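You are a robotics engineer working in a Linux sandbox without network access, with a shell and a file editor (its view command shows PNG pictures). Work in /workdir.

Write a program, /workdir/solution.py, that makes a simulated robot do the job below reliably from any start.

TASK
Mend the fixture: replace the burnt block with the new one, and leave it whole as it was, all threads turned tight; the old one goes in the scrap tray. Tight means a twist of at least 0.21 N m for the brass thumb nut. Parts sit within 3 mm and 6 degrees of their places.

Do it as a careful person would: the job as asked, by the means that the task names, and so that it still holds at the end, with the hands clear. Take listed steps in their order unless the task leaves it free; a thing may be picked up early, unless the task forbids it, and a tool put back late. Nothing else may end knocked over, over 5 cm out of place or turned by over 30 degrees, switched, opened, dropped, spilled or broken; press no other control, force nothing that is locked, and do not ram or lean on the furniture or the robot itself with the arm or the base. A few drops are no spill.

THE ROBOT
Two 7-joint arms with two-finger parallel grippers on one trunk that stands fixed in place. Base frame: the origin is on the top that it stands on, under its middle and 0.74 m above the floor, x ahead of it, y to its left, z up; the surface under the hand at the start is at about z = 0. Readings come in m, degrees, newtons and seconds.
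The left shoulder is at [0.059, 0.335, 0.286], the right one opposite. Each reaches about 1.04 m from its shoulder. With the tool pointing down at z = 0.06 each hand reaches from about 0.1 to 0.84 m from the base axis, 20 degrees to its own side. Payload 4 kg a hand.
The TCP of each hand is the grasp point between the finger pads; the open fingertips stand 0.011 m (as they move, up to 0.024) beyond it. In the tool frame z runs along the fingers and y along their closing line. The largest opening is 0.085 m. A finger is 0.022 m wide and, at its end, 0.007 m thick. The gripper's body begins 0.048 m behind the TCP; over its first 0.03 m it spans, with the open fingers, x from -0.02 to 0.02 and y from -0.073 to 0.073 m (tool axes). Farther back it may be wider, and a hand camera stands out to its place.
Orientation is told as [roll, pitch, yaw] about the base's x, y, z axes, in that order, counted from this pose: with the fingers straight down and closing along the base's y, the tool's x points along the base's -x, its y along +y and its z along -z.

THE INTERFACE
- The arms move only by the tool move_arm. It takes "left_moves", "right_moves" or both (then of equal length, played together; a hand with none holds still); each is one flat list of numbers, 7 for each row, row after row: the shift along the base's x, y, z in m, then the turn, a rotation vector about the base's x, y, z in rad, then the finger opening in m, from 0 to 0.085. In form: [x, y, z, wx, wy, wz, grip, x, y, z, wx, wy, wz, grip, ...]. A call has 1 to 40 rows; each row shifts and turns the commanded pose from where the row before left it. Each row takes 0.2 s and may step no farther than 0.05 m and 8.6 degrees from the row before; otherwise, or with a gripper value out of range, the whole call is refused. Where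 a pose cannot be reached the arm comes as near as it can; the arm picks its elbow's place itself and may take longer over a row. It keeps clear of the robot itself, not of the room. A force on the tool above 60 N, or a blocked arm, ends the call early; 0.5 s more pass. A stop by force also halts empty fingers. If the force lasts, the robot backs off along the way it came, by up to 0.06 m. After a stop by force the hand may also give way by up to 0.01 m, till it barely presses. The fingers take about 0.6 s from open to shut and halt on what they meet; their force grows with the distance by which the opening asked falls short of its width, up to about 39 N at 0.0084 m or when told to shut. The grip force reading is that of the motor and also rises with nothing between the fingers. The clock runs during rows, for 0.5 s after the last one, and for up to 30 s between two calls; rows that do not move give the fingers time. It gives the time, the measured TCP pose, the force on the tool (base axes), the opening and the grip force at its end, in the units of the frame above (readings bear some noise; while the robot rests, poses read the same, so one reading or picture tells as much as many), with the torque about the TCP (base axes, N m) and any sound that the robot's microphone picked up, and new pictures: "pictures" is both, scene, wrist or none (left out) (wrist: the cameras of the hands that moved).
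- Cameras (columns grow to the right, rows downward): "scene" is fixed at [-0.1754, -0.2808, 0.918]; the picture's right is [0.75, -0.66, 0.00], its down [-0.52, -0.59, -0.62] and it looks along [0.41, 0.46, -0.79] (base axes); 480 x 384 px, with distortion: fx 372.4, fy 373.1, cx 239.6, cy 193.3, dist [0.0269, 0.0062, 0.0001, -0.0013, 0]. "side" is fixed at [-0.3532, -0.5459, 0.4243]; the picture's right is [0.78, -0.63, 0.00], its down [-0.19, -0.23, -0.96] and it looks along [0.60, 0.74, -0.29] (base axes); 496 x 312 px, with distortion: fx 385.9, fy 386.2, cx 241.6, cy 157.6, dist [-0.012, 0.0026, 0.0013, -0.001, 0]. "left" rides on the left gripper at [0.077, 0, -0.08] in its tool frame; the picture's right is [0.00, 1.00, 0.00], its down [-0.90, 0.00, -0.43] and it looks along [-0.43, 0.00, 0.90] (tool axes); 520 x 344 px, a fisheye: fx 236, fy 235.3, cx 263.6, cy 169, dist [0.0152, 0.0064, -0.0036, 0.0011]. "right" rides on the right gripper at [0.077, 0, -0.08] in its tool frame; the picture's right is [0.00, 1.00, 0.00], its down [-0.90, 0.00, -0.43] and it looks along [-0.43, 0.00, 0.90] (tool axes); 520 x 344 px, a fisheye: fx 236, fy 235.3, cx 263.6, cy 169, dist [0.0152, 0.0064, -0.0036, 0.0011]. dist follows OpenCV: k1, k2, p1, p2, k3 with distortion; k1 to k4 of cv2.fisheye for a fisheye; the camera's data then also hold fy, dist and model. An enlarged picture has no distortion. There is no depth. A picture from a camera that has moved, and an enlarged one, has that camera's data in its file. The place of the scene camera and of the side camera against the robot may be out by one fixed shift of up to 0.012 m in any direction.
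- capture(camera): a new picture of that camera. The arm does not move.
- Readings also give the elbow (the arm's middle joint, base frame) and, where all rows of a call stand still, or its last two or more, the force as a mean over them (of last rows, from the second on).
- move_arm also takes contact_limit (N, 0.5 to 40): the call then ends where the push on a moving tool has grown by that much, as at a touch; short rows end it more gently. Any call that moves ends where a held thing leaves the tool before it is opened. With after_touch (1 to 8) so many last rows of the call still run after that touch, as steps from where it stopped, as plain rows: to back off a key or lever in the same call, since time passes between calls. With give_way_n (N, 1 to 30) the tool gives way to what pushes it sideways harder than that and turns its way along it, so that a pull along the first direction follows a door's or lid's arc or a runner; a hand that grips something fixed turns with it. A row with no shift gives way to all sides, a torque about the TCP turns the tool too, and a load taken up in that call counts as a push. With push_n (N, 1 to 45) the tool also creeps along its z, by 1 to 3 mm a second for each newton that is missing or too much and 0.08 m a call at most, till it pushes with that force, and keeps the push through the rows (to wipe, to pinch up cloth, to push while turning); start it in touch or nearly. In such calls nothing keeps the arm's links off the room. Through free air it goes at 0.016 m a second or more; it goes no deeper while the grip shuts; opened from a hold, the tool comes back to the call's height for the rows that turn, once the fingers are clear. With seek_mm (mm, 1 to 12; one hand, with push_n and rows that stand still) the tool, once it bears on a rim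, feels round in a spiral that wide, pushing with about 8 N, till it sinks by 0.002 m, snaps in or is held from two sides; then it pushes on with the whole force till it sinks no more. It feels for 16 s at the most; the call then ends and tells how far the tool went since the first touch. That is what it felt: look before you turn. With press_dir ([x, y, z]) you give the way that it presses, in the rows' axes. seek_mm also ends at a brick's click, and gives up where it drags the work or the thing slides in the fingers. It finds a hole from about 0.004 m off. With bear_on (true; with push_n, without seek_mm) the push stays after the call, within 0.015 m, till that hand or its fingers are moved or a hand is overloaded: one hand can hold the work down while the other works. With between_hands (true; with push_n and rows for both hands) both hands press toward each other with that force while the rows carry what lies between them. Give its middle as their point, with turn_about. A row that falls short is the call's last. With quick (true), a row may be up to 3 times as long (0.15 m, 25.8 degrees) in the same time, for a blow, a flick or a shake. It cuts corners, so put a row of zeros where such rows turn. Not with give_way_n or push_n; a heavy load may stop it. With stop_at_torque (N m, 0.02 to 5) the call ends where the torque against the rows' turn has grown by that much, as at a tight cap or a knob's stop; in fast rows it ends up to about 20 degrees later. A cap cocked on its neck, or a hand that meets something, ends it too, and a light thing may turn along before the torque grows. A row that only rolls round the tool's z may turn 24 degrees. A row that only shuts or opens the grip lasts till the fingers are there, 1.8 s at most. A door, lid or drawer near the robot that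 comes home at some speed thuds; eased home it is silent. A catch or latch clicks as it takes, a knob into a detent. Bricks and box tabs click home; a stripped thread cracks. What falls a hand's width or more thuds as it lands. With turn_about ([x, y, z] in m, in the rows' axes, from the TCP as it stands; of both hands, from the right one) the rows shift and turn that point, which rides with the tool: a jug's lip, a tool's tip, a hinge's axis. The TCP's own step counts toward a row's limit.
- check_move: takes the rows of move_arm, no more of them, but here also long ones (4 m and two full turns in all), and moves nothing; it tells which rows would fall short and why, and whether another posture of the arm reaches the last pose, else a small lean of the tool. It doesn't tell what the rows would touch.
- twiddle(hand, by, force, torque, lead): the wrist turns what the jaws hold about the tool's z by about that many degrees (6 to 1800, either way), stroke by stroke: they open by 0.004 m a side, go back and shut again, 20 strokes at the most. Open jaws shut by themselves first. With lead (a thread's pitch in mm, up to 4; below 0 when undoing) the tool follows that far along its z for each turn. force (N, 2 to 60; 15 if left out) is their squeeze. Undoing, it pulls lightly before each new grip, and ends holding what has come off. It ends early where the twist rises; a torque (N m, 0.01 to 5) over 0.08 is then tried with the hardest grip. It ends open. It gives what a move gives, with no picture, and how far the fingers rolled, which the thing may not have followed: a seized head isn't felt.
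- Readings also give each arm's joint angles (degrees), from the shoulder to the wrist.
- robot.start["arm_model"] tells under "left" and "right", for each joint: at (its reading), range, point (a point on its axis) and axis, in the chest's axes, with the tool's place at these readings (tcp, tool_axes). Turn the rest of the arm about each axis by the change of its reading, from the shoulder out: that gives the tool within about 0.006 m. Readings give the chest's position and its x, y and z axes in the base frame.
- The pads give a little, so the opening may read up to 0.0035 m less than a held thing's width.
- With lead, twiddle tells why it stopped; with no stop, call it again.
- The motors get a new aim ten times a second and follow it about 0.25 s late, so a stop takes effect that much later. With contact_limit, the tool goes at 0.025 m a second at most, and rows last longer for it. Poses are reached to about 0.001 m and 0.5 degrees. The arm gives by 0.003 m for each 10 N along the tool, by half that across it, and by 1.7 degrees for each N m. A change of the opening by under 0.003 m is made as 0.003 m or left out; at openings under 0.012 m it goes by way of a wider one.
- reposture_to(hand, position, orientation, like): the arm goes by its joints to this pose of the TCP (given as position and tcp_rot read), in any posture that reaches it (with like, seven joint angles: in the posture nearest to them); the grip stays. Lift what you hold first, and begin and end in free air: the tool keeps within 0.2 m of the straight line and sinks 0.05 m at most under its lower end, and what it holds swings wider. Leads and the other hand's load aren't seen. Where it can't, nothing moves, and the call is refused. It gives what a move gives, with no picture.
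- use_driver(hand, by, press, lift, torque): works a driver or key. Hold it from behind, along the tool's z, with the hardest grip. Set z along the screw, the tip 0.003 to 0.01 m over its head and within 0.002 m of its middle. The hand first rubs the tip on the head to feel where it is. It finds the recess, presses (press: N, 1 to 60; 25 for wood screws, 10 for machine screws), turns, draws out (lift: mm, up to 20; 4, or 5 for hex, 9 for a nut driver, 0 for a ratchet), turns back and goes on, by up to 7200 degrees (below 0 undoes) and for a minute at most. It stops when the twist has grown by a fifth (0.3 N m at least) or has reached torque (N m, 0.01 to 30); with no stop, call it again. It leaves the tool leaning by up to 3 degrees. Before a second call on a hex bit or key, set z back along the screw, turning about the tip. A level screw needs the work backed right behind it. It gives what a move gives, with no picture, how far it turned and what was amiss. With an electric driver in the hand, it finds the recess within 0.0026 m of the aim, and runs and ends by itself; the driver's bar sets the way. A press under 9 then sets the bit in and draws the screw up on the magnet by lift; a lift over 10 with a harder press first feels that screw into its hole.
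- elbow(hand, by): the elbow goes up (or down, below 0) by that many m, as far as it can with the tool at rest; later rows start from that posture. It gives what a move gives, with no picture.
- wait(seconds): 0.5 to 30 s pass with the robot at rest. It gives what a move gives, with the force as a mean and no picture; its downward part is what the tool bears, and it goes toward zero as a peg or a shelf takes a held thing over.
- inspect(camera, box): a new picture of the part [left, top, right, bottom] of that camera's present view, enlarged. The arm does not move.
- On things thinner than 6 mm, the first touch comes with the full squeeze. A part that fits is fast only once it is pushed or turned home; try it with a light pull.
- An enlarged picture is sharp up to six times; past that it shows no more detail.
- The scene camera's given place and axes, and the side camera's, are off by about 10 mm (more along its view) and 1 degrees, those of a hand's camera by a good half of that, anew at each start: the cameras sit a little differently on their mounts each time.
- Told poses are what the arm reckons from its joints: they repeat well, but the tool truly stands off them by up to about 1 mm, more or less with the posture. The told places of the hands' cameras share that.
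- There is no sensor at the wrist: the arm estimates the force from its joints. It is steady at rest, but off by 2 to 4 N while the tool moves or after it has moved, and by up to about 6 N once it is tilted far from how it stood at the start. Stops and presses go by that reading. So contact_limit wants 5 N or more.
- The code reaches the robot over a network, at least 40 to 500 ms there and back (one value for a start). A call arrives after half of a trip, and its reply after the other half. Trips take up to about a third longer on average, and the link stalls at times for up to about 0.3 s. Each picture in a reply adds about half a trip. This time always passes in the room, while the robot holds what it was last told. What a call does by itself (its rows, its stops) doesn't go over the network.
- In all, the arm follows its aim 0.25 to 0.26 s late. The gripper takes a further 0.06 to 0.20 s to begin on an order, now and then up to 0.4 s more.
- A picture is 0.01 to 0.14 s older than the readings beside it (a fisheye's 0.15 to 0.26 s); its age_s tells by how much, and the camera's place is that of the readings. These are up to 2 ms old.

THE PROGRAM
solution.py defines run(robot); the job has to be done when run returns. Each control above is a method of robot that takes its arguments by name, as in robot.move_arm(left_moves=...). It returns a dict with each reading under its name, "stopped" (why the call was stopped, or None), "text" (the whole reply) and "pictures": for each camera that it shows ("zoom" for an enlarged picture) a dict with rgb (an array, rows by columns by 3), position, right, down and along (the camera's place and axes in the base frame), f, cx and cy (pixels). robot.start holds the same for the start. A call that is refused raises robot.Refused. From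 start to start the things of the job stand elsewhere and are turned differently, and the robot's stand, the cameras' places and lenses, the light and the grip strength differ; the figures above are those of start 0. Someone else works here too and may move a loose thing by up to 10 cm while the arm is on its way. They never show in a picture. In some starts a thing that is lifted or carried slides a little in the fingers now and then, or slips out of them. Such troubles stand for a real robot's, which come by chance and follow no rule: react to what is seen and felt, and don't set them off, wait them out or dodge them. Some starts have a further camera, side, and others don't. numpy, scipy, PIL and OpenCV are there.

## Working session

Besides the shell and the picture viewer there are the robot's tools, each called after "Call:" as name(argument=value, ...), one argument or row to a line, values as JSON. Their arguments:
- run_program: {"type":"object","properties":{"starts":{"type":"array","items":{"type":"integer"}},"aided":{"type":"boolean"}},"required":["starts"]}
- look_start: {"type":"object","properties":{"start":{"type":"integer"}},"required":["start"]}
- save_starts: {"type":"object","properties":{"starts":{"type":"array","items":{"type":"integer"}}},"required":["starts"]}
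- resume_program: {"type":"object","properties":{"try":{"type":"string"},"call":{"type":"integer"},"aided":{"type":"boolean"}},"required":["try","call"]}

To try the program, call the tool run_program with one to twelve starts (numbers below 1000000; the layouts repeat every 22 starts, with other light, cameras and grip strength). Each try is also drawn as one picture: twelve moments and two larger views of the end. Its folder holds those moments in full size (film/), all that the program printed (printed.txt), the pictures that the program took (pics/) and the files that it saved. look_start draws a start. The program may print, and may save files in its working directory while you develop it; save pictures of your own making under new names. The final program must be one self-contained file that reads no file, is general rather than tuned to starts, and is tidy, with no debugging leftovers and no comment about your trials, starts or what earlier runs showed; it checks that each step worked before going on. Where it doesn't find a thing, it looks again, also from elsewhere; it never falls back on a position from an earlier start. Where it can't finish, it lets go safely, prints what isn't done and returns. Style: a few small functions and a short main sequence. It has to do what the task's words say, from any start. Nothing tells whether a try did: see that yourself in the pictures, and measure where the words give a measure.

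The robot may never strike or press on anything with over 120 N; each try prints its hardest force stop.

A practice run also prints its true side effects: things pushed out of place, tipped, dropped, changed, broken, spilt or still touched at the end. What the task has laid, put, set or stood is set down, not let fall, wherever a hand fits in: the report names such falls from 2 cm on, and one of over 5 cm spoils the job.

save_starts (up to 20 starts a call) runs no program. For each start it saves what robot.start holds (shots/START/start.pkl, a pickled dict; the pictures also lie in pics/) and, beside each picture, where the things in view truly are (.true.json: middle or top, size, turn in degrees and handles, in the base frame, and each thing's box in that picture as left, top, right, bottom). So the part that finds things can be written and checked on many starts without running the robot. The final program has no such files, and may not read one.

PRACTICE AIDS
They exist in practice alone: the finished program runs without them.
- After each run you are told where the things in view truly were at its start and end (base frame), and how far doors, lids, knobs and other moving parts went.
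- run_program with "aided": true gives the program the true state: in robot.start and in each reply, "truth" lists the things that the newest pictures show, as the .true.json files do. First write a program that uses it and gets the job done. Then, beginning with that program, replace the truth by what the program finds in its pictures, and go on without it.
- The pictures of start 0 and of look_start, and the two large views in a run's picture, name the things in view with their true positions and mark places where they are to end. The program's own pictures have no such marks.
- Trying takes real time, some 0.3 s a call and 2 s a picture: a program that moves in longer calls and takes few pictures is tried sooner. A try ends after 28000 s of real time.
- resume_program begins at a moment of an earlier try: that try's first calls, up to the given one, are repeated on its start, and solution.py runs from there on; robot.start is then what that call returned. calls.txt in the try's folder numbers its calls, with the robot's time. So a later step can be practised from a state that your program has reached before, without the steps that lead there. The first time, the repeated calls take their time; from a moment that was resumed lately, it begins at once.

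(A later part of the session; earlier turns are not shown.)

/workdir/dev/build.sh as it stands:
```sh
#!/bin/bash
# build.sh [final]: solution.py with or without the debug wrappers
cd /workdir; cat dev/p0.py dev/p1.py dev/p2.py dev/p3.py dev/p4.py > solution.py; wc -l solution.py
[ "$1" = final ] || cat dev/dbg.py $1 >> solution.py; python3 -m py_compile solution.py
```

```bash
cd /workdir/dev; cat p4.py
```

```text
class Job:
    """The things of the job and the steps that handle them."""

    def __init__(self, robot):
        self.robot, self.bench, self.arm, self.main, self.shunned, self.decoys = robot, Bench(), None, None, [], []
        self.arms = [Arm(robot, side) for side in ('left', 'right')]
        self.tray = Part('scrap tray', 'orange', (0.16, 0.12, 0.03), 0.015)
        self.base = Part('fixture base', 'orange', (0.216, 0.116, 0), 0.052)
        self.new, self.burnt = (Part(name, colour, (0.072, 0.04, 0.024), 0.012, [(0.02, 90, 0), (0.036, 0, 90), (0.018, 0, 180)], [shift(yaw=np.pi / 2)],
                                     shift(z=0.012), 0.003, 0.008) for name, colour in (('new block', 'yellow'), ('burnt block', 'brown')))
        self.plate = Part('nest plate', 'blue', (0.18, 0.052, 0.008), 0.004, [], [], shift(z=0.029), 0.0025, 0.064)
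        self.bar = Part('press bar', 'silver', (0.1795, 0.0355, 0), 0.026, [(0.02, 49, 0), (0.02, -49, 0)], [], shift(z=0.073), 0.019, 0.026)
        self.spacers = [Part('spacer', 'black', (0.02, 0.02, 0.03), 0.015, [(0.01, 0, 90)], [shift(roll=np.pi / 2)],
                             shift(x, z=0.048), 0.009, 0.056) for x in POSTS]
        self.nuts = [Part('thumb nut', 'yellow', (0.028, 0.028, 0.0106), 0.0107, [(0.013, 0, -90), (0.013, 0, 90), (0.0053, 0, 180)],
                          [shift(z=-0.0027, roll=np.pi / 2)], shift(x, z=0.0907), 0.008, 0.009, boss=0.0072) for x in POSTS]
        posts = [Part('post', None, (0.008, 0.008, 0), 0, seat=shift(x, z=0.089)) for x in POSTS]
        guides = [Part('guide', 'black', (0.02, 0.052, 0), 0, seat=shift(x, z=0.012)) for x in (-0.032, 0.032)]
        self.riders = [self.burnt, self.plate, self.bar, *self.spacers, *self.nuts, *posts, *guides]
        for part in self.riders:
            part.on, part.local = self.base, shift(z=-THREAD * (part in self.nuts)) @ part.seat

    # Finding things

    def survey(self):
        """Maps the bench from above, finds the things and chooses the arm for the fixture."""
        views, bench = [], self.bench
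        for arm in self.arms:
            arm.draw_in()
            view = arm.look()
            arm.bench_colour = view.commonest(grid(np.linspace(-0.03, 0.3, 20), np.linspace(-0.35, 0.35, 50) - 0.25 * arm.sense, [0]))
            views.append(View(view.picture, arm))
            bench.note_bare(views[-1])
        for arm in self.arms:
            arm.park()
        for part, riders in ((self.tray, []), (self.base, self.riders), (self.new, [])):
            bench.parts += [part, *riders]
            score, at = best(bench.search([view], part, part.lies[0]) for view in views)
            part.note(shift(*at[:2, 3], yaw=pose_of(at)[5]) @ part.lies[0])
        bench.note_strangers([view.camera[:3, 3] for view in views])
        ease = lambda arm, *parts: min(0.2, *(arm.posture(part.frame @ part.turns @ part.holds[0])[1].max() for part in parts))
        self.main = max(self.arms, key=lambda arm: 10 * ease(arm, self.burnt, *self.spacers) + (ease(arm, self.new) > 0) / 2
                        + min(len(self.spots(self.plate, self.plate.lies[0], [arm])) / 80, 1))

    def calibrate(self, thing, arm):
        """Looks at a thing from several sides to learn how the camera sits on the hand."""
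        self.regain(thing)
        views, values, end = [], np.zeros(9), 0.7 * thing.corners[:, 0].max()
        for x, z, wrist in ((0, 0.19, 0), (0, 0.19, 2.1), (-end, 0.16, 1), (end, 0.16, -1), (0, 0.19, -2.1)):
            self.travel(arm, self.upright(arm, shift(z=z) @ thing.frame @ shift(x), wrist, 0.01), OPEN)
            views.append(arm.look(thing.points()))
            thing.note(thing.fit(views[-1:], thing.frame, reach=0.02)[1], thing.on)
        start, details = thing.frame, [thing] + [part for part in (self.bar, *self.nuts) if part.on is thing]
        edges = [(view, np.eye(4), view.edges(thing, thing.refit([view], start, (0, 1, 2, 5))[1], 0.001)) for view in views]
        for reach in (0.003, 0.0015, 0):
            def residue(values):
                at, mount = moved(start, values[6:], (0, 1, 5)), frame(values[:6])
                return np.concatenate([edge[3] * view.misfit(edge, at @ seat, view.told @ mount) for view, seat, edge in edges] + [0.01 * values])

            values = optimize.least_squares(residue, values, loss='cauchy', f_scale=0.0003, x_scale=0.01, gtol=1e-14).x
            arm.mount = frame(values[:6])
            thing.note(moved(start, values[6:], (0, 1, 5)), thing.on)
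            views = [View(view.picture, arm) for view in views]
            edges = [(view, inv(thing.frame) @ part.frame, view.edges(part, part.frame, reach)) for view in views for part in details]
        arm.calibrated = np.median([thing.fit([view], thing.frame)[0] for view in views]) > 0.5 and (abs(values[:6]) < 0.02 + 0.03 * (np.arange(6) > 2)).all()
        if not arm.calibrated:
            arm.mount, thing.lost = np.eye(4), 1
            raise Trouble(f'the {thing.name} is not where it was')
        return True

    def locate(self, part, enough=0.55, tries=12):
        """Looks whether a thing is still in its place, and notes that place more exactly."""
        part = self.base if part.on is self.base else part
        seen, at = part.refit([self.arm.look(part.points())], part.frame, tries=tries)
        if seen < enough:
            part.lost = 1
            raise Trouble(f'the {part.name} is not where it was')
        if seen > 0.5:
            part.note(at, part.on)

    def support(self, part, at):
        """The base if the part is seated in that frame, the tray if it lies in there, else None."""
        if part in (self.tray, self.base):
            return None
        x, y, z = (inv(self.base.frame @ part.seat) @ at)[:3, 3]
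        if np.hypot(x, y) < 0.003 and -0.003 - THREAD * (part in self.nuts) < z < 0.003 and lean(at @ part.turns).min() < 0.1:
            return self.base
        return self.tray if (abs(placed(inv(self.tray.frame) @ at, part.corners)) < [0.082, 0.062, 0.07]).all() else None

    def look_round(self, at, points=None):
        """Pictures of that place from three sides."""
        views, arm = [], self.arm or self.main
        for wrist in np.array([-2, 0, 2]) * np.sign(-arm.joints[6] or 1) + RANDOM.uniform(-0.4, 0.4):
            self.travel(arm, self.upright(arm, shift(*at[:2, 3], 0.2), wrist, 0.03 if points is not None else 0.08), OPEN)
            views.append(arm.look(points))
        return views

    def find(self, part):
        """Looks for a lost thing, first widely, then closely, and notes how it lies. Each new try looks from elsewhere."""
        bench, tries = self.bench, part.lost - 1
        part.lost += 1
        views = self.look_round(shift(*RANDOM.uniform(-0.05, 0.05, 2) * min(tries, 3)) @ part.frame)
        where = np.all([bench.distance(part.frame[:2, 3]) < 0.2 + 0.1 * tries, *(bench.distance(decoy) > 0.025 for decoy in self.decoys)], 0)
        lies, seats = part.lies[:1], []
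        if part.seat is not None and self.arm.calibrated:
            lies, seats = part.lies, [self.base.frame @ part.seat]
        at = best(bench.search(views, part, lie, where) for lie in lies)[1]
        at = best([(0.5, at), *(part.fit(views, seat, (0, 1, 2, 5)) for seat in seats)])[1]
        views, where = self.look_round(at, placed(at, part.corners * 1.3)), bench.distance(at[:2, 3]) < 0.03 + norm(part.corners[0])
        found = [part.refit(views, bench.search(views, part, lie, where)[1], tries=6) for lie in lies]
        found += [part.fit(views, seat, (0, 1, 2, 5)) for seat in seats]
        seen, level = best([(found[0][0] + 0.05, found[0][1]), *found])
        leaning = best(part.refit(views, start, range(6), 30 // len(found)) for _, start in found) if seats and seen < 0.75 else (0, None)
        seen, frame_found = best([(seen, level), (leaning[0] - 0.12, leaning[1])])
        sure = seen > max(0.6 - 0.08 * tries, 0.3) and placed(frame_found, part.corners)[:, 2].min() > -0.005
        self.decoys = [] if sure else [*self.decoys[-1:], at[:2, 3]]
        if not sure:
            raise Trouble(f'the {part.name} is not to be seen')
        part.note(frame_found, self.support(part, frame_found))

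    def regain(self, *things):
        for thing in things:
            if thing and thing.lost:
                self.find(thing)

    # Planning and moving

    def failures(self, hands):
        """How often the present step has failed with the hand about there."""
        return sum((apart(hands, other) < 0.06) & (abs(hands - other).max((-1, -2)) < 0.2) for other in self.shunned)

    def cost(self, arm, hands, widths, tilt=0.8, spare=0.0):
        """How awkward these frames of the hand are for grips that wide; infinite where it would touch something or fall short."""
        ease = np.minimum(arm.posture(hands)[1], arm.posture(shift(z=HOVER) @ hands)[1])
        failed = self.failures(hands)
        cost = np.where((ease > spare) & (lean(hands) < tilt) & (failed < 3), (0.35 - ease).clip(0) * (1 + 4 * lean(hands)) + 0.3 * failed, np.inf)
        for width in np.unique(widths):
            these = (cost < np.inf) & (widths == width)
            points = placed(hands[these], hand_points(width))
            cost[these] += np.where(self.bench.room(points, 0.15) > 0, 2 * self.bench.near(points) ** 0.5, np.inf)
        return cost

    def upright(self, arm, at, wrist, leeway=0.0):
        """A pose there, or with some leeway nearby, with the fingers down and the last joint near that angle."""
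        self.bench.update(margin=0.005)
        around = np.vstack([[0, 0, 0], *(circle(times * leeway, 0, 8) for times in (1, 2, 4, 8))])
        hands = shift(*(at[:3, 3] + around).T[..., None], yaw=np.arange(0, 6.28, 0.1)).reshape(-1, 4, 4)
        cost = self.cost(arm, hands, 0.036).clip(0, 99) + abs(arm.posture(hands)[0][:, 6] - wrist)
        return arm.pose_for(hands[np.argmin(cost + 15 * apart(hands @ shift(-leeway / 2), at))])

    def served(self, spots, part, arms):
        """Some of the spots where all these arms take the part easily: from above or, if it is tipped, aslant so as to right it."""
        self.bench.update(part)
        for arm in arms * (len(spots) > 0):
            holds, tipped, slope = part.plain_holds, lean(spots[0]), (spots[0] @ part.plain_holds)[:, 2]
            if tipped > 0.1:
                holds = holds[(lean(holds) < tipped - 0.45) & (slope[:, 2] > 0.7) & ((slope[:, 0] < -0.6) | (abs(slope[:, 0] - 0.5) < 0.1))]
            else:
                holds = holds[(lean(holds) < 0.1) & (part.span(holds) == part.width)]
            cost = self.cost(arm, shift(z=0.003 * tipped) @ spots[:, None] @ holds, part.span(holds), spare=0.1 + 0.06 * tipped)
            spots = spots[(cost < 0.6).any(1)]
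            if not len(spots):
                break
        return spots[np.isin(np.arange(len(spots)) + 1, np.geomspace(1, len(spots) + 1, 4000).astype(int))]

    def spots(self, part, lie, arms):
        return self.served(self.bench.spots(part, lie), part, arms)

    def keep_room(self):
        """Keeps spots free for the long parts, and one where a block can go from one hand to the other."""
        for part, arms in ((self.plate, [self.main]), (self.bar, [self.main]), (self.new, self.arms)):
            self.bench.kept += [(part.width, placed(spot, part.corners)) for spot in self.spots(part, part.lies[0], arms)[:1]]

    def plan(self, part, goals, on=None):
        """The arm, hold and goal that move the part with the least tilt and travel; None if there are none."""
        self.bench.update(part, 0.0025)
        held, fixture, found = part.on in self.arms, self.base in (on, part.on), [(-np.inf, None)]
        turns, holds = (part.turns[:1], inv(part.local)[None]) if held else (part.turns, part.holds)
        widths, tilt, slant = part.span(holds), 0.6 if fixture else 0.8, np.arccos((goals[:, 2, :3] @ holds[:, :3, 2].T).clip(-1, 1))
        for arm in [part.on] if held else [self.main] if fixture else self.arms:
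            starts = part.frame @ turns[:, None] @ holds
            wrist = arm.posture(starts)[0][..., 6]
            first = 0 * wrist if held else self.cost(arm, starts, widths, tilt) + lean(starts) + part.hold_costs + 0.01 * abs(wrist - arm.joints[6])
            rough = first.min(0) + slant + apart(goals, part.frame)[:, None] + 0.6 * (arm is not self.arm)
            rough[(slant > tilt + 0.3 * (on is None)) | (fixture & (widths != part.width))] = np.inf
            order = np.argsort(rough, axis=None)[:np.isfinite(rough).sum()]
            for batch in range(0, len(order), 12000):
                goal, hold = np.unravel_index(order[batch:batch + 12000], rough.shape)
                ends, turn = eased(goals[goal] @ holds[hold]), first.argmin(0)[hold]
                total = rough[goal, hold] + self.cost(arm, shift(z=0.002 * (on is None)) @ ends, widths[hold], tilt) + 0.04 * abs(arm.posture(ends)[0][:, 6] - wrist[turn, hold])
                i = total.argmin()
                if total[i] < np.inf:
                    found.append((-total[i], (arm, turns[turn[i]] @ holds[hold[i]], goals[goal[i]] @ inv(turns[turn[i]]))))
                    break
        return best(found)[1]

    def travel(self, arm, goal, gap=None):
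        """Takes the hand to the goal, or as far above it as is clear, by the lowest and shortest of some arcs."""
        if arm is not self.arm:
            self.retire()
            arm.reposture(arm.home)
            arm.reposture(arm.door(frame(goal)))
            self.arm = arm
        arm.gap, share, bench = min(gap or arm.gap, OPEN), np.linspace(0, 1, 70)[:, None], self.bench
        bench.update()
        load = [placed(part.local, part.solid * [1.1, 1.1, 1]) for part in bench.parts if part.on is arm]
        points = np.vstack([hand_points(arm.gap, 0) * [0.94, 0.94, 1], *load])
        bows = grid([0, 0.04, -0.05, 0.09, 0.15, 0.22], [0, 0.07, -0.07], [0, 0.06, 0.12, 0.2], [0], [0], [0])
        paths = []
        for turned, tilted in ((share, 1), ((2 * share - 0.5).clip(0, 1), (abs(4 * share - 2) - 1).clip(0))):  # It may straighten to turn.
            ways = arm.aim + share * (goal - arm.aim) + np.sin(np.pi * share) ** 0.7 * bows[:, None]
            bearing = np.unwrap(np.arctan2(*(ways[..., :2] - arm.shoulder[:2]).T[::-1]).T)[..., None]
            ways[..., 3:] = arm.aim[3:] + turned * (goal - arm.aim)[3:]
            ways[..., 3:5] *= tilted
            ways[..., 5:] += bearing - bearing[:, :1] - turned * (bearing[:, -1:] - bearing[:, :1])
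            paths += list(ways)
        paths = np.array(paths)
        for _ in range(2):
            lift, (joints, ease) = (0.018 - bench.room(placed(frame(paths), points))).clip(0), arm.posture(frame(paths))
            blocked = (lift > 0.3) | (ease < -0.25)
            z = paths[..., 2] + lift * ~blocked
            paths[..., 2] = np.minimum(np.maximum.accumulate(z, 1), np.maximum.accumulate(z[:, ::-1], 1)[:, ::-1])
        barred = (blocked & ~np.logical_and.accumulate(blocked, 1)).any(1) | blocked[:, -1]  # A way may begin in a bad place.
        barred |= abs(np.diff(joints[..., 6])).max(1) > 3
        lengths = norm(np.diff(paths[..., :3], axis=1), axis=2).sum(1)
        risk = 3 * bench.near(placed(frame(paths), points)) ** 0.5 + len(load) * 0.3 * bench.widened(bench.fixed > 0, 0.05)[bench.cells(paths)]
        risk += 30 * (blocked | (ease < 0)) + 5 * self.failures(frame(paths))
        way = np.argmin(lengths + 2 * z.max(1) + (0.3 - ease.min(1)).clip(0) + risk.mean(1) + 99 * barred)
        if barred[way]:
            raise Trouble('there is no clear way')
        count = int(max(lengths[way] / 0.028, abs(np.diff(paths[way, :, 3:], axis=0)).sum() / 0.135)) + 1
        path = paths[way, np.linspace(0, len(share) - 1, count + 1).round().astype(int)]
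        path[:, 2] = ndimage.maximum_filter1d(path[:, 2], 3)
        for leg in np.array_split(path, len(path) // 8 + 1):
            if not arm.move(*leg, leg[-1]):
                self.shunned.insert(0, arm.frame)
                raise Trouble('the arm was stopped on its way')
            arm.tuck()

    def retire(self):
        if self.arm:
            self.travel(self.arm, self.arm.door(self.arm.frame))
            self.arm.reposture(self.arm.home)
            self.arm.park()
        self.arm = None

    # Handling things

    def lower(self, arm, pose):
        if not (arm.move(pose, contact_limit=12) and arm.settle(pose)):
            raise Trouble('the fingers met something')

    def pick(self, arm, part, hold):
        """Takes the part in that hold and lifts it clear of its place."""
        hand, width = part.frame @ hold, part.span(hold)
        above = part.points()[:, 2].max() + 0.012 - placed(hand, hand_points(width))[:, 2].min()
        self.travel(arm, raised(arm.pose_for(hand) + above * slanted_up(hand), max(HOVER - above, 0)), width + SLACK)
        self.locate(part)
        if apart(part.frame @ hold, hand) > 0.008:
            raise Trouble(f'the {part.name} has been moved')
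        arm.settle(arm.pose_for(part.frame @ hold) + above * slanted_up(hand))
        if part.on is not self.base:
            self.locate(part, 0.3)
        pose = arm.pose_for(part.frame @ hold)
        self.lower(arm, pose)
        arm.grip(width - 0.009)
        self.bench.update(part)
        lift = 0.012 - min(self.bench.room(placed(part.frame, part.solid)), 0)
        before, part.on, part.local = (part.on, part.local), arm, inv(hold)
        if not arm.holds(part):
            raise Trouble(f'the fingers missed the {part.name}')
        if not arm.move(raised(pose, lift), contact_limit=18):
            if arm.holds(part):
                arm.move(pose, contact_limit=12)
                part.on, part.local, part.lost = *before, 1
            raise Trouble(f'the {part.name} did not come away')

    def sink(self, arm, part, down, entry):
        """Lowers the held part till it rests, feeling for the way in where it catches; True if it got down."""
        for _ in range(3):
            if not arm.holds(part) or arm.move(down, down, contact_limit=10, step=0.003) or arm.pose[2] < down[2] + 0.003:
                break
            if entry and arm.holds(part):
                arm.read(self.robot.move_arm(**{arm.side + '_moves': [0.0] * 6 + [arm.gap]}, push_n=8, seek_mm=4, press_dir=[0, 0, -1]), new_aim=True)
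                down[:2] = arm.pose[:2]
        return arm.holds(part) and arm.pose[2] < down[2] + 0.014

    def put(self, arm, part, goal, on):
        """Sets the held part down in the goal frame: on the base, in the tray or on the bench, and looks if it rests so."""
        entry, seat = part.entry * (on is self.base), inv(on.frame) @ goal if on else goal
        self.travel(arm, raised(arm.pose_for(eased(goal @ inv(part.local))), entry + (0.06 if on is self.tray else 0.02)))
        if on and part not in (self.plate, self.bar):  # These two hide the base.
            self.locate(on, 0.35)
        seen, at = part.fit([arm.look(part.points())], part.frame, [2])
        if seen > 0.55 and at[2, 3] < part.frame[2, 3] - 0.002:
            part.note(at, arm)
        goal = on.frame @ seat if on else goal
        down = arm.pose_for(eased(goal @ inv(part.local)))
        arm.settle(raised(down, entry + 0.012))
        if not self.sink(arm, part, down, entry):
            self.base.lost = int(entry > 0)
            raise Trouble(f'the {part.name} did not go down')
        high = arm.pose[2] > down[2] + 0.0035
        part.note(goal, on)
        arm.release()
        seen, at = part.refit([arm.look(part.points())], goal)
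        if seen < 0.45 or (self.support(part, at) is not on if on else high):
            part.lost = 1
            raise Trouble(f'the {part.name} does not rest where it was put')
        part.note(goal if entry else at, on)
        if entry:
            self.locate(on, 0.35)

    def drag(self, part):
        """Draws a part that is hemmed in toward the open, with the shut fingertips pressed on it."""
        self.bench.update(part, 0.0025)
        way = self.bench.way_out(part)
        pitch, yaw = grid([0, 0.26, -0.26, 0.52, -0.52], np.arange(0, 6.28, 0.13)).T
        hands = shift(*part.frame[:3, 3], pitch=pitch, yaw=yaw) @ shift(z=finger_reach(0))
        costs = np.array([self.cost(arm, hands, 0) + self.cost(arm, shift(*way) @ hands, 0) + lean(hands) for arm in self.arms])
        if costs.min() < np.inf:
            arm = self.arms[costs.min(1).argmin()]
            pose = arm.pose_for(hands[costs.min(0).argmin()])
            self.travel(arm, raised(pose, HOVER), 0.001)
            arm.move(pose, pose, contact_limit=6)
            arm.move(arm.aim, arm.aim + np.r_[way, 0, 0, 0], step=0.003, push_n=6, press_dir=[0, 0, -1])
            arm.aim = arm.pose

    def bring(self, part, goals=None, on=None):
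        """Brings the part into one of the goal frames on a thing, or else to a free spot. Where that takes
        unscrewing, a new grip or a turn over first, it does only that and returns nothing true."""
        held = part.on in self.arms
        if not held:
            self.regain(self.base, on, part)
        if on and part.on is on:
            return True
        if part in self.nuts and part.on is self.base:
            return self.undo(part)
        plan, takers = on and not held and self.plan(part, on.frame @ goals, on), self.arms if on is self.tray else [self.main]
        detours = (self.plan(part, self.spots(part, lie, arms)) for lie in part.lies for arms in (takers, []))
        arm, hold, goal = plan or next(filter(None, detours), [None] * 3)
        if not arm:
            if not part.on:
                self.drag(part)
            part.lost = int(not held)
            raise Trouble(f'there is no way to move the {part.name}')
        if not arm.calibrated:
            return not self.calibrate(part, arm)
        if not held:
            self.shunned.append(part.frame @ hold)
            self.pick(arm, part, hold)
            self.shunned.pop()
        self.shunned.append(eased(goal @ hold))
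        self.put(arm, part, goal, on if plan else None)
        self.shunned.pop()
        return bool(plan) if on else part.stands()

    def stage(self, part):
        """Leaves the new block where the main arm takes it easily, or brings it to such a place."""
        return (part.stands() and len(self.served(part.frame[None], part, [self.main]))) or self.bring(part)

    def recover(self, part):
        """Gets the hand clear after a step that went wrong."""
        arm = self.arm
        if part.on is arm and not arm.holds(part):
            part.on, part.local, part.lost = None, shift(*arm.pose[:2]) @ part.lies[0], 1
        if part.on is not arm:
            arm.grip(max(arm.gap, min(arm.opening + SLACK, OPEN)))
        up = np.r_[arm.aim[:2], max(arm.aim[2], min(arm.aim[2] + 0.07, 0.2)), arm.aim[3:]]
        away = up[:2] - FEET[norm(FEET - up[:2], axis=1).argmin()]
        arm.move(up, up) or arm.move(up + np.r_[0.2 * away, 0, 0, 0, 0])
        arm.tuck()

    def insist(self, step, part, *where):
        """Repeats a step, getting clear after each mishap, till it is done."""
        self.shunned, reason = [], f'the {part.name} could not be moved'
        for _ in range(16):
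            try:
                if step(part, *where):
                    return
            except (Trouble, self.robot.Refused) as trouble:
                reason = trouble
                self.recover(part)
        raise Trouble(reason)

    # Threads

    def sweep(self, nut):
        """The hand's poses at both ends of the longest clear stroke round a nut, the undoing way."""
        middle = self.upright(self.main, nut.frame @ nut.holds[0], 0)
        poses = middle + np.linspace(-2.4, 2.4, 49)[:, None] * [0, 0, 0, 0, 0, 1]
        poses[:, 5] -= self.main.sense * self.main.posture(frame(middle))[0][6]
        self.bench.update(nut)
        runs = ndimage.label(self.cost(self.main, frame(poses), nut.width) < np.inf)[0]
        return poses[runs == np.bincount(runs, runs > 0).argmax()][[0, -1]]

    def strokes(self, nut, sense, most):
        """Turns a nut off (sense 1) or on (-1) by strokes of the wrist; tells the turns after each, still gripping."""
        arm = self.main
        self.travel(arm, raised(self.sweep(nut).mean(0), HOVER), nut.width + SLACK)
        self.locate(nut)
        first, last = self.sweep(nut)[::sense]
        middle, stroke, left = (first + last) / 2, (last - first)[5] / 2 / np.pi, (nut.seat - nut.local)[2, 3]
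        rise = lambda turns: np.clip(turns * LEAD, left - THREAD, left)
        arm.settle(raised(middle, 0.025))
        self.lower(arm, middle)
        for done in np.arange(0, sense * most, stroke):
            arm.move(raised(first, rise(done)), gap=nut.width + 0.012)
            arm.grip(nut.width - 0.006)
            if not arm.holds(nut):
                nut.lost = 1
                raise Trouble('the fingers missed a thumb nut')
            arm.move(raised(last, rise(done + stroke)))
            yield abs(done + stroke)
            arm.grip(nut.width + 0.012)
        arm.move(raised(first.clip(middle - 1, middle + 1), rise(done + stroke)))

    def undo(self, nut):
        """Unscrews a nut till it comes away in the hand."""
        arm, top, left = self.main, (self.base.frame @ nut.seat @ nut.holds[0])[2, 3], (nut.seat - nut.local)[2, 3]
        for turns in self.strokes(nut, 1, 10):
            if turns > 0.9 + left / LEAD and (arm.move(raised(arm.aim, 0.02), contact_limit=10) or arm.pose[2] > top + 0.008):
                nut.on, nut.local = arm, inv(nut.holds[0])
                return
        raise Trouble('a thumb nut does not come off')

    def twist(self, nut, torque):
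        """Turns the nut on by a third of a turn; True if the twist rose to that torque."""
        arm, start = self.main, self.main.aim
        reply = self.robot.twiddle(hand=arm.side, by=120, lead=LEAD * 1000, torque=torque)
        arm.read(reply, new_aim=True)
        lowest = (self.base.frame @ nut.seat @ nut.holds[0])[2, 3] - THREAD
        arm.move(np.r_[start[:2], max(arm.pose[2], lowest), start[3:]], gap=nut.width + 0.012)
        return 'rose to the torque' in (reply['stopped'] or '')

    def tighten(self, nut):
        """Screws a nut on till the twist is well over the tight one, and looks whether it is down on the bar."""
        if not self.bring(nut, nut.seat @ nut.turns, self.base):
            return False
        for _ in self.strokes(nut, -1, 4.2):
            pass
        tight = any(self.twist(nut, TIGHT) for _ in range(14))
        for torque in [TIGHT, TIGHT, 2 * TIGHT] * tight:
            self.twist(nut, torque)
        arm, nut.local = self.main, shift(z=-THREAD) @ nut.seat
        arm.release()
        self.locate(nut)
        seen, at = nut.fit([arm.look(nut.points())], nut.frame, (0, 1))
        if not tight or seen < 0.45 or apart(at, nut.frame) > 0.0025:
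            nut.lost = 1
            raise Trouble('a thumb nut is not tight')
        return True

    def let_go(self):
        """Sets down whatever a hand still holds and takes the hands away."""
        arm = self.arm
        if any(part.on is arm for part in self.bench.parts if arm):
            arm.move(np.r_[arm.aim[:2], 0.01, arm.aim[3:]], contact_limit=8)
            arm.release()


def tray_places(part):
    """Frames for the part on the tray's floor, well inside its walls."""
    inside = grid([0, -0.015, 0.015, -0.03, 0.03], [0, -0.015, 0.015], np.arange(0, 6.2, np.pi / 6))
    goals = shift(inside[:, 0], inside[:, 1], -0.011, yaw=inside[:, 2]) @ part.lies[0]
    return goals[(np.abs(placed(goals, part.corners)[..., :2]) < [0.06, 0.04]).all((1, 2))]


def run(robot):
    job = Job(robot)
    stack = [job.plate, *job.spacers, job.bar]
    try:
        job.survey()
        job.insist(job.calibrate, job.base, job.main)
        job.keep_room()
        job.insist(job.stage, job.new)
        for part in [*job.nuts, *stack[::-1]]:
            job.insist(job.bring, part)
        job.insist(job.bring, job.burnt, tray_places(job.burnt), job.tray)
        for part in [job.new, *stack, *job.nuts]:
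            job.insist(job.bring, part, part.seat @ part.turns, job.base)
        for nut in job.nuts:
            job.insist(job.tighten, nut)
        job.retire()
    except (Trouble, robot.Refused) as trouble:
        job.let_go()
        print('The fixture is not mended:', trouble)
```

```bash
cd /workdir && dev/build.sh final && tail -5 solution.py
```

```text
980 solution.py
            job.insist(job.tighten, nut)
        job.retire()
    except (Trouble, robot.Refused) as trouble:
        job.let_go()
        print('The fixture is not mended:', trouble)
```

Call:
run_program(
  starts=[100,101,102,103,104,105,106,107,108,109,110,111],
)

```text
start 100: the program ran to its end; ended at 1549 s after 603 calls; force stops 0; side effects: none; picture: runs/030_start100/film.png
truly, at the start (base frame, m): fixture base middle [0.196, 0.114, 0.071], turned -101.0 degrees; new block middle [0.011, -0.134, 0.015], turned 63.0 degrees; blue nest plate middle [0.196, 0.114, 0.083], turned -101.0 degrees; black spacer middle [0.21, 0.188, 0.1], turned -101.0 degrees; black spacer middle [0.182, 0.04, 0.1], turned -101.0 degrees; press bar middle [0.196, 0.114, 0.112], turned -101.0 degrees; brass thumb nut middle [0.21, 0.188, 0.133], turned -101.0 degrees; brass thumb nut middle [0.182, 0.04, 0.133], turned -101.0 degrees; burnt block middle [0.196, 0.114, 0.067], turned -101.0 degrees; scrap tray top [0.185, -0.16, 0.004], turned -90.0 degrees; bottom second small parts cabinet drawer middle [0.515, -0.002, 0.339], slid to 0.0 (shut 0.0, open 0.125); bottom third small parts cabinet drawer middle [0.515, -0.099, 0.339], slid to 0.0 (shut 0.0, open 0.125); third second small parts cabinet drawer middle [0.515, -0.002, 0.412], slid to 0.0 (shut 0.0,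 open 0.125); third third small parts cabinet drawer middle [0.515, -0.099, 0.412], slid to 0.0 (shut 0.0, open 0.125); bottom left small parts cabinet drawer middle [0.515, 0.095, 0.339], slid to 0.0 (shut 0.0, open 0.125); bottom right small parts cabinet drawer middle [0.515, -0.196, 0.339], slid to 0.0 (shut 0.0, open 0.125)
truly, at the end (base frame, m): fixture base middle [0.196, 0.114, 0.071], turned -101.0 degrees; new block middle [0.196, 0.113, 0.067], turned 79.0 degrees; blue nest plate middle [0.196, 0.114, 0.083], turned -101.0 degrees; black spacer middle [0.181, 0.04, 0.1], turned -78.0 degrees; press bar middle [0.196, 0.113, 0.112], turned -101.0 degrees; brass thumb nut middle [0.209, 0.188, 0.133], turned 130.0 degrees; brass thumb nut middle [0.182, 0.04, 0.133], turned 131.0 degrees; burnt block middle [0.186, -0.147, 0.019], turned -90.0 degrees; scrap tray top [0.185, -0.16, 0.004], turned -90.0 degrees; top right small parts cabinet drawer middle [0.515, -0.196, 0.558], slid to 0.0 (shut 0.0, open 0.125); second right small parts cabinet drawer middle [0.515, -0.196, 0.485], slid to 0.0 (shut 0.0, open 0.125); top third small parts cabinet drawer middle [0.515, -0.099, 0.558], slid to 0.0 (shut 0.0, open 0.125); top left small parts cabinet drawer middle [0.515, 0.095, 0.558], slid to 0.0 (shut 0.0, open 0.125); third right small parts cabinet drawer middle [0.515, -0.196, 0.412], slid to 0.0 (shut 0.0, open 0.125); second third small parts cabinet drawer middle [0.515, -0.099, 0.485], slid to 0.0 (shut 0.0, open 0.125); second left small parts cabinet drawer middle [0.515, 0.095, 0.485], slid to 0.0 (shut 0.0, open 0.125)
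truly, parts that move: bottom second small parts cabinet drawer slides from 0 (shut) to 125 (open) mm: 0 at the start, 0 to 0 on the way, 0 at the end; bottom third small parts cabinet drawer slides from 0 (shut) to 125 (open) mm: 0 at the start, 0 to 0 on the way, 0 at the end; third second small parts cabinet drawer slides from 0 (shut) to 125 (open) mm: 0 at the start, 0 to 0 on the way, 0 at the end; third third small parts cabinet drawer slides from 0 (shut) to 125 (open) mm: 0 at the start, 0 to 0 on the way, 0 at the end; bottom left small parts cabinet drawer slides from 0 (shut) to 125 (open) mm: 0 at the start, 0 to 0 on the way, 0 at the end; bottom right small parts cabinet drawer slides from 0 (shut) to 125 (open) mm: 0 at the start, 0 to 0 on the way, 0 at the end; second right small parts cabinet drawer slides from 0 (shut) to 125 (open) mm: 0 at the start, 0 to 0 on the way, 0 at the end; third right small parts cabinet drawer slides from 0 (shut) to 125 (open) mm: 0 at the start, 0 to 0 on the way, 0 at the end

start 101: the program ran to its end; ended at 1397 s after 562 calls; force stops 0; side effects: none; picture: runs/030_start101/film.png
truly, at the start (base frame, m): fixture base middle [0.219, 0.119, 0.071], turned -80.0 degrees; new block middle [0.104, -0.185, 0.015], turned -103.0 degrees; blue nest plate middle [0.219, 0.119, 0.083], turned -80.0 degrees; black spacer middle [0.205, 0.192, 0.1], turned -80.0 degrees; black spacer middle [0.232, 0.045, 0.1], turned -80.0 degrees; press bar middle [0.219, 0.119, 0.112], turned -80.0 degrees; brass thumb nut middle [0.205, 0.192, 0.133], turned -80.0 degrees; brass thumb nut middle [0.232, 0.045, 0.133], turned -80.0 degrees; burnt block middle [0.219, 0.119, 0.067], turned -80.0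 degrees; scrap tray top [0.235, -0.21, 0.004], turned -90.0 degrees; bottom second small parts cabinet drawer middle [0.565, -0.052, 0.339], slid to 0.0 (shut 0.0, open 0.125); bottom left small parts cabinet drawer middle [0.565, 0.045, 0.339], slid to 0.0 (shut 0.0, open 0.125); third second small parts cabinet drawer middle [0.565, -0.052, 0.412], slid to 0.0 (shut 0.0, open 0.125); third left small parts cabinet drawer middle [0.565, 0.045, 0.412], slid to 0.0 (shut 0.0, open 0.125); bottom third small parts cabinet drawer middle [0.565, -0.149, 0.339], slid to 0.0 (shut 0.0, open 0.125); leaflet middle [0.477, 0.026, 0.133], turned -91.0 degrees
truly, at the end (base frame, m): fixture base middle [0.219, 0.118, 0.071], turned -80.0 degrees; new block middle [0.219, 0.119, 0.067], turned -79.0 degrees; blue nest plate middle [0.219, 0.119, 0.083], turned -80.0 degrees; black spacer middle [0.205, 0.192, 0.1], turned -125.0 degrees; black spacer middle [0.232, 0.045, 0.1], turned -149.0 degrees; press bar middle [0.219, 0.119, 0.112], turned -79.0 degrees; brass thumb nut middle [0.205, 0.192, 0.133], turned -162.0 degrees; brass thumb nut middle [0.232, 0.045, 0.133], turned -168.0 degrees; burnt block middle [0.251, -0.195, 0.019], turned -90.0 degrees; scrap tray top [0.235, -0.21, 0.004], turned -90.0 degrees; top right small parts cabinet drawer middle [0.565, -0.246, 0.558], slid to 0.0 (shut 0.0, open 0.125); second right small parts cabinet drawer middle [0.565, -0.246, 0.485], slid to 0.0 (shut 0.0, open 0.125); top third small parts cabinet drawer middle [0.565, -0.149, 0.558], slid to 0.0 (shut 0.0, open 0.125); second third small parts cabinet drawer middle [0.565, -0.149, 0.485], slid to 0.0 (shut 0.0, open 0.125); third right small parts cabinet drawer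 middle [0.565, -0.246, 0.412], slid to 0.0 (shut 0.0, open 0.125); top second small parts cabinet drawer middle [0.565, -0.052, 0.558], slid to 0.0 (shut 0.0, open 0.125)
truly, parts that move: bottom second small parts cabinet drawer slides from 0 (shut) to 125 (open) mm: 0 at the start, 0 to 0 on the way, 0 at the end; bottom left small parts cabinet drawer slides from 0 (shut) to 125 (open) mm: 0 at the start, 0 to 0 on the way, 0 at the end; third second small parts cabinet drawer slides from 0 (shut) to 125 (open) mm: 0 at the start, 0 to 0 on the way, 0 at the end; third left small parts cabinet drawer slides from 0 (shut) to 125 (open) mm: 0 at the start, 0 to 0 on the way, 0 at the end; bottom third small parts cabinet drawer slides from 0 (shut) to 125 (open) mm: 0 at the start, 0 to 0 on the way, 0 at the end; bottom right small parts cabinet drawer slides from 0 (shut) to 125 (open) mm: 0 at the start, 0 to 0 on the way, 0 at the end; second second small parts cabinet drawer slides from 0 (shut) to 125 (open) mm: 0 at the start, 0 to 0 on the way, 0 at the end; second left small parts cabinet drawer slides from 0 (shut) to 125 (open) mm: 0 at the start, 0 to 0 on the way, 0 at the end

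start 102: the program ran to its end; ended at 1454 s after 610 calls; force stops 0; side effects: none; picture: runs/030_start102/film.png
truly, at the start (base frame, m): fixture base middle [0.252, 0.059, 0.071], turned -77.0 degrees; new block middle [0.059, -0.139, 0.015], turned 133.0 degrees; blue nest plate middle [0.252, 0.059, 0.083], turned -77.0 degrees; black spacer middle [0.234, 0.132, 0.1], turned -77.0 degrees; black spacer middle [0.269, -0.014, 0.1], turned -77.0 degrees; press bar middle [0.252, 0.059, 0.112], turned -77.0 degrees; brass thumb nut middle [0.234, 0.132, 0.133], turned -77.0 degrees; brass thumb nut middle [0.269, -0.014, 0.133], turned -77.0 degrees; burnt block middle [0.252, 0.059, 0.067], turned -77.0 degrees; scrap tray top [0.235, -0.31, 0.004], turned -90.0 degrees; third second small parts cabinet drawer middle [0.565, -0.152, 0.412], slid to 0.0 (shut 0.0, open 0.125); bottom second small parts cabinet drawer middle [0.565, -0.152, 0.339], slid to 0.0 (shut 0.0, open 0.125); second second small parts cabinet drawer middle [0.565, -0.152, 0.485], slid to 0.0 (shut 0.0, open 0.125); third third small parts cabinet drawer middle [0.565, -0.249, 0.412], slid to 0.0 (shut 0.0, open 0.125); third left small parts cabinet drawer middle [0.565, -0.055, 0.412], slid to 0.0 (shut 0.0, open 0.125); bottom third small parts cabinet drawer middle [0.565, -0.249, 0.339], slid to 0.0 (shut 0.0, open 0.125)
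truly, at the end (base frame, m): 
truly, parts that move: third second small parts cabinet drawer slides from 0 (shut) to 125 (open) mm: 0 at the start, 0 to 0 on the way, 0 at the end; bottom second small parts cabinet drawer slides from 0 (shut) to 125 (open) mm: 0 at the start, 0 to 0 on the way, 0 at the end; second second small parts cabinet drawer slides from 0 (shut) to 125 (open) mm: 0 at the start, 0 to 0 on the way, 0 at the end; third third small parts cabinet drawer slides from 0 (shut) to 125 (open) mm: 0 at the start, 0 to 0 on the way, 0 at the end; third left small parts cabinet drawer slides from 0 (shut) to 125 (open) mm: 0 at the start, 0 to 0 on the way, 0 at the end; bottom third small parts cabinet drawer slides from 0 (shut) to 125 (open) mm: 0 at the start, 0 to 0 on the way, 0 at the end; second right small parts cabinet drawer slides from 0 (shut) to 125 (open) mm: 0 at the start, 0 to 0 on the way, 0 at the end; third right small parts cabinet drawer slides from 0 (shut) to 125 (open) mm: 0 at the start, 0 to 0 on the way, 0 at the end
The fixture is not mended: the fingers met something

start 103: the program ran to its end; ended at 1427 s after 642 calls; force stops 0; side effects: none; picture: runs/030_start103/film.png
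truly, at the start (base frame, m): fixture base middle [0.175, 0.144, 0.071], turned -49.0 degrees; new block middle [0.066, -0.198, 0.015], turned -117.0 degrees; blue nest plate middle [0.175, 0.144, 0.083], turned -49.0 degrees; black spacer middle [0.125, 0.2, 0.1], turned -49.0 degrees; black spacer middle [0.224, 0.087, 0.1], turned -49.0 degrees; press bar middle [0.175, 0.144, 0.112], turned -49.0 degrees; brass thumb nut middle [0.125, 0.2, 0.133], turned -49.0 degrees; brass thumb nut middle [0.224, 0.087, 0.133], turned -49.0 degrees; burnt block middle [0.175, 0.144, 0.067], turned -49.0 degrees; scrap tray top [0.22, -0.121, 0.004], turned 69.0 degrees; bottom left small parts cabinet drawer middle [0.565, 0.045, 0.339], slid to 0.0 (shut 0.0, open 0.125); bottom second small parts cabinet drawer middle [0.565, -0.052, 0.339], slid to 0.0 (shut 0.0, open 0.125); third left small parts cabinet drawer middle [0.565, 0.045, 0.412], slid to 0.0 (shut 0.0, open 0.125); leaflet middle [0.452, 0.077, 0.133], turned -94.0 degrees; third second small parts cabinet drawer middle [0.565, -0.052, 0.412], slid to 0.0 (shut 0.0, open 0.125); bottom third small parts cabinet drawer middle [0.565, -0.149, 0.339], slid to 0.0 (shut 0.0, open 0.125)
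truly, at the end (base frame, m): fixture base middle [0.174, 0.144, 0.071], turned -49.0 degrees; new block middle [0.175, 0.143, 0.067], turned -49.0 degrees; blue nest plate middle [0.174, 0.143, 0.083], turned -49.0 degrees; black spacer middle [0.125, 0.199, 0.1], turned -49.0 degrees; black spacer middle [0.224, 0.087, 0.1], turned -51.0 degrees; press bar middle [0.174, 0.143, 0.112], turned -49.0 degrees; brass thumb nut middle [0.125, 0.2, 0.133], turned 46.0 degrees; brass thumb nut middle [0.224, 0.087, 0.133], turned -176.0 degrees; burnt block middle [0.23, -0.093, 0.019], turned -21.0 degrees; scrap tray top [0.22, -0.121, 0.004], turned 69.0 degrees; top right small parts cabinet drawer middle [0.565, -0.246, 0.558], slid to 0.0 (shut 0.0, open 0.125); second right small parts cabinet drawer middle [0.565, -0.246, 0.485], slid to 0.0 (shut 0.0, open 0.125); top third small parts cabinet drawer middle [0.565, -0.149, 0.558], slid to 0.0 (shut 0.0, open 0.125); second third small parts cabinet drawer middle [0.565, -0.149, 0.485], slid to 0.0 (shut 0.0, open 0.125); third right small parts cabinet drawer middle [0.565, -0.246, 0.412], slid to 0.0 (shut 0.0, open 0.125); top second small parts cabinet drawer middle [0.565, -0.052, 0.558], slid to 0.0 (shut 0.0, open 0.125)
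truly, parts that move: bottom left small parts cabinet drawer slides from 0 (shut) to 125 (open) mm: 0 at the start, 0 to 0 on the way, 0 at the end; bottom second small parts cabinet drawer slides from 0 (shut) to 125 (open) mm: 0 at the start, 0 to 0 on the way, 0 at the end; third left small parts cabinet drawer slides from 0 (shut) to 125 (open) mm: 0 at the start, 0 to 0 on the way, 0 at the end; third second small parts cabinet drawer slides from 0 (shut) to 125 (open) mm: 0 at the start, 0 to 0 on the way, 0 at the end; bottom third small parts cabinet drawer slides from 0 (shut) to 125 (open) mm: 0 at the start, 0 to 0 on the way, 0 at the end; third right small parts cabinet drawer slides from 0 (shut) to 125 (open) mm: 0 at the start, 0 to 0 on the way, 0 at the end; bottom right small parts cabinet drawer slides from 0 (shut) to 125 (open) mm: 0 at the start, 0 to 0 on the way, 0 at the end; second third small parts cabinet drawer slides from 0 (shut) to 125 (open) mm: 0 at the start, 0 to 0 on the way, 0 at the end

start 104: the program ran to its end; ended at 1616 s after 728 calls; force stops 0; side effects: none; picture: runs/030_start104/film.png
truly, at the start (base frame, m): fixture base middle [0.156, 0.146, 0.071], turned -96.0 degrees; new block middle [0.01, -0.199, 0.015], turned -84.0 degrees; blue nest plate middle [0.156, 0.146, 0.083], turned -96.0 degrees; black spacer middle [0.164, 0.22, 0.1], turned -96.0 degrees; black spacer middle [0.148, 0.071, 0.1], turned -96.0 degrees; press bar middle [0.156, 0.146, 0.112], turned -96.0 degrees; brass thumb nut middle [0.164, 0.22, 0.133], turned -96.0 degrees; brass thumb nut middle [0.148, 0.071, 0.133], turned -96.0 degrees; burnt block middle [0.156, 0.146, 0.067], turned -96.0 degrees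; scrap tray top [0.277, -0.117, 0.004], turned -94.0 degrees; third left small parts cabinet drawer middle [0.565, -0.054, 0.412], slid to 0.0 (shut 0.0, open 0.125); bottom left small parts cabinet drawer middle [0.565, -0.054, 0.339], slid to 0.0 (shut 0.0, open 0.125); second left small parts cabinet drawer middle [0.565, -0.054, 0.485], slid to 0.0 (shut 0.0, open 0.125); third second small parts cabinet drawer middle [0.565, -0.151, 0.412], slid to 0.0 (shut 0.0, open 0.125); bottom second small parts cabinet drawer middle [0.565, -0.151, 0.339], slid to 0.0 (shut 0.0, open 0.125); second second small parts cabinet drawer middle [0.565, -0.151, 0.485], slid to 0.0 (shut 0.0, open 0.125)
truly, at the end (base frame, m): fixture base middle [0.156, 0.146, 0.071], turned -96.0 degrees; new block middle [0.156, 0.146, 0.067], turned 83.0 degrees; blue nest plate middle [0.156, 0.145, 0.083], turned -96.0 degrees; black spacer middle [0.164, 0.22, 0.1], turned -120.0 degrees; black spacer middle [0.148, 0.071, 0.1], turned -95.0 degrees; press bar middle [0.156, 0.145, 0.112], turned -96.0 degrees; brass thumb nut middle [0.164, 0.22, 0.133], turned 67.0 degrees; brass thumb nut middle [0.148, 0.071, 0.133], turned 137.0 degrees; burnt block middle [0.278, -0.103, 0.019], turned -123.0 degrees; scrap tray top [0.277, -0.117, 0.004], turned -94.0 degrees; top right small parts cabinet drawer middle [0.565, -0.346, 0.558], slid to 0.0 (shut 0.0, open 0.125); top third small parts cabinet drawer middle [0.565, -0.248, 0.558], slid to 0.0 (shut 0.0, open 0.125); second right small parts cabinet drawer middle [0.565, -0.346, 0.485], slid to 0.0 (shut 0.0, open 0.125); second third small parts cabinet drawer middle [0.565, -0.248, 0.485], slid to 0.0 (shut 0.0, open 0.125);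 top second small parts cabinet drawer middle [0.565, -0.151, 0.558], slid to 0.0 (shut 0.0, open 0.125); second second small parts cabinet drawer middle [0.565, -0.151, 0.485], slid to 0.0 (shut 0.0, open 0.125)
truly, parts that move: third left small parts cabinet drawer slides from 0 (shut) to 125 (open) mm: 0 at the start, 0 to 0 on the way, 0 at the end; bottom left small parts cabinet drawer slides from 0 (shut) to 125 (open) mm: 0 at the start, 0 to 0 on the way, 0 at the end; second left small parts cabinet drawer slides from 0 (shut) to 125 (open) mm: 0 at the start, 0 to 0 on the way, 0 at the end; third second small parts cabinet drawer slides from 0 (shut) to 125 (open) mm: 0 at the start, 0 to 0 on the way, 0 at the end; bottom second small parts cabinet drawer slides from 0 (shut) to 125 (open) mm: 0 at the start, 0 to 0 on the way, 0 at the end; second second small parts cabinet drawer slides from 0 (shut) to 125 (open) mm: 0 at the start, 0 to 0 on the way, 0 at the end; second right small parts cabinet drawer slides from 0 (shut) to 125 (open) mm: 0 at the start, 0 to 0 on the way, 0 at the end; third right small parts cabinet drawer slides from 0 (shut) to 125 (open) mm: 0 at the start, 0 to 0 on the way, 0 at the end

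start 105: the program ran to its end; ended at 1413 s after 596 calls; force stops 0; side effects: none; picture: runs/030_start105/film.png
truly, at the start (base frame, m): fixture base middle [0.216, 0.128, 0.071], turned -109.0 degrees; new block middle [0.077, -0.214, 0.015], turned -135.0 degrees; blue nest plate middle [0.216, 0.128, 0.083], turned -109.0 degrees; black spacer middle [0.24, 0.199, 0.1], turned -109.0 degrees; black spacer middle [0.192, 0.057, 0.1], turned -109.0 degrees; press bar middle [0.216, 0.128, 0.112], turned -109.0 degrees; brass thumb nut middle [0.24, 0.199, 0.133], turned -109.0 degrees; brass thumb nut middle [0.192, 0.057, 0.133], turned -109.0 degrees; burnt block middle [0.216, 0.128, 0.067], turned -109.0 degrees; scrap tray top [0.235, -0.21, 0.004], turned -90.0 degrees; third second small parts cabinet drawer middle [0.565, -0.052, 0.412], slid to 0.0 (shut 0.0, open 0.125); bottom second small parts cabinet drawer middle [0.565, -0.052, 0.339], slid to 0.0 (shut 0.0, open 0.125); third left small parts cabinet drawer middle [0.565, 0.045, 0.412], slid to 0.0 (shut 0.0, open 0.125); second second small parts cabinet drawer middle [0.565, -0.052, 0.485], slid to 0.0 (shut 0.0, open 0.125); bottom left small parts cabinet drawer middle [0.565, 0.045, 0.339], slid to 0.0 (shut 0.0, open 0.125); second left small parts cabinet drawer middle [0.565, 0.045, 0.485], slid to 0.0 (shut 0.0, open 0.125)
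truly, at the end (base frame, m): fixture base middle [0.216, 0.129, 0.071], turned -109.0 degrees; new block middle [0.216, 0.129, 0.067], turned -109.0 degrees; blue nest plate middle [0.216, 0.129, 0.083], turned -109.0 degrees; black spacer middle [0.24, 0.199, 0.1], turned 2.0 degrees; black spacer middle [0.192, 0.058, 0.1], turned -108.0 degrees; press bar middle [0.216, 0.129, 0.112], turned -109.0 degrees; brass thumb nut middle [0.24, 0.2, 0.133], turned 171.0 degrees; brass thumb nut middle [0.192, 0.058, 0.133], turned 56.0 degrees; burnt block middle [0.234, -0.179, 0.019], turned 180.0 degrees; scrap tray top [0.235, -0.21, 0.004], turned -90.0 degrees; top right small parts cabinet drawer middle [0.565, -0.246, 0.558], slid to 0.0 (shut 0.0, open 0.125); second right small parts cabinet drawer middle [0.565, -0.246, 0.485], slid to 0.0 (shut 0.0, open 0.125); top third small parts cabinet drawer middle [0.565, -0.149, 0.558], slid to 0.0 (shut 0.0, open 0.125); second third small parts cabinet drawer middle [0.565, -0.149, 0.485], slid to 0.0 (shut 0.0, open 0.125); third right small parts cabinet drawer middle [0.565, -0.246, 0.412], slid to 0.0 (shut 0.0, open 0.125); top second small parts cabinet drawer middle [0.565, -0.052, 0.558], slid to 0.0 (shut 0.0, open 0.125)
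truly, parts that move: third second small parts cabinet drawer slides from 0 (shut) to 125 (open) mm: 0 at the start, 0 to 0 on the way, 0 at the end; bottom second small parts cabinet drawer slides from 0 (shut) to 125 (open) mm: 0 at the start, 0 to 0 on the way, 0 at the end; third left small parts cabinet drawer slides from 0 (shut) to 125 (open) mm: 0 at the start, 0 to 0 on the way, 0 at the end; second second small parts cabinet drawer slides from 0 (shut) to 125 (open) mm: 0 at the start, 0 to 0 on the way, 0 at the end; bottom left small parts cabinet drawer slides from 0 (shut) to 125 (open) mm: 0 at the start, 0 to 0 on the way, 0 at the end; second left small parts cabinet drawer slides from 0 (shut) to 125 (open) mm: 0 at the start, 0 to 0 on the way, 0 at the end; second right small parts cabinet drawer slides from 0 (shut) to 125 (open) mm: 0 at the start, 0 to 0 on the way, 0 at the end; third right small parts cabinet drawer slides from 0 (shut) to 125 (open) mm: 0 at the start, 0 to 0 on the way, 0 at the end

start 106: the program ran to its end; ended at 1468 s after 609 calls; force stops 0; side effects: none; picture: runs/030_start106/film.png
truly, at the start (base frame, m): fixture base middle [0.151, 0.589, 0.071], turned -141.0 degrees; new block middle [0.012, 0.212, 0.015], turned -127.0 degrees; blue nest plate middle [0.151, 0.589, 0.083], turned -141.0 degrees; black spacer middle [0.209, 0.636, 0.1], turned -141.0 degrees; black spacer middle [0.093, 0.541, 0.1], turned -141.0 degrees; press bar middle [0.151, 0.589, 0.112], turned -141.0 degrees; brass thumb nut middle [0.209, 0.636, 0.133], turned -141.0 degrees; brass thumb nut middle [0.093, 0.541, 0.133], turned -141.0 degrees; burnt block middle [0.151, 0.589, 0.067], turned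 -141.0 degrees; scrap tray top [0.185, 0.14, 0.004], turned -90.0 degrees; bottom right small parts cabinet drawer middle [0.515, 0.104, 0.339], slid to 0.0 (shut 0.0, open 0.125); third right small parts cabinet drawer middle [0.515, 0.104, 0.412], slid to 0.0 (shut 0.0, open 0.125); bottom third small parts cabinet drawer middle [0.515, 0.201, 0.339], slid to 0.0 (shut 0.0, open 0.125); second right small parts cabinet drawer middle [0.515, 0.104, 0.485], slid to 0.0 (shut 0.0, open 0.125); third third small parts cabinet drawer middle [0.515, 0.201, 0.412], slid to 0.0 (shut 0.0, open 0.125); second third small parts cabinet drawer middle [0.515, 0.201, 0.485], slid to 0.0 (shut 0.0, open 0.125)
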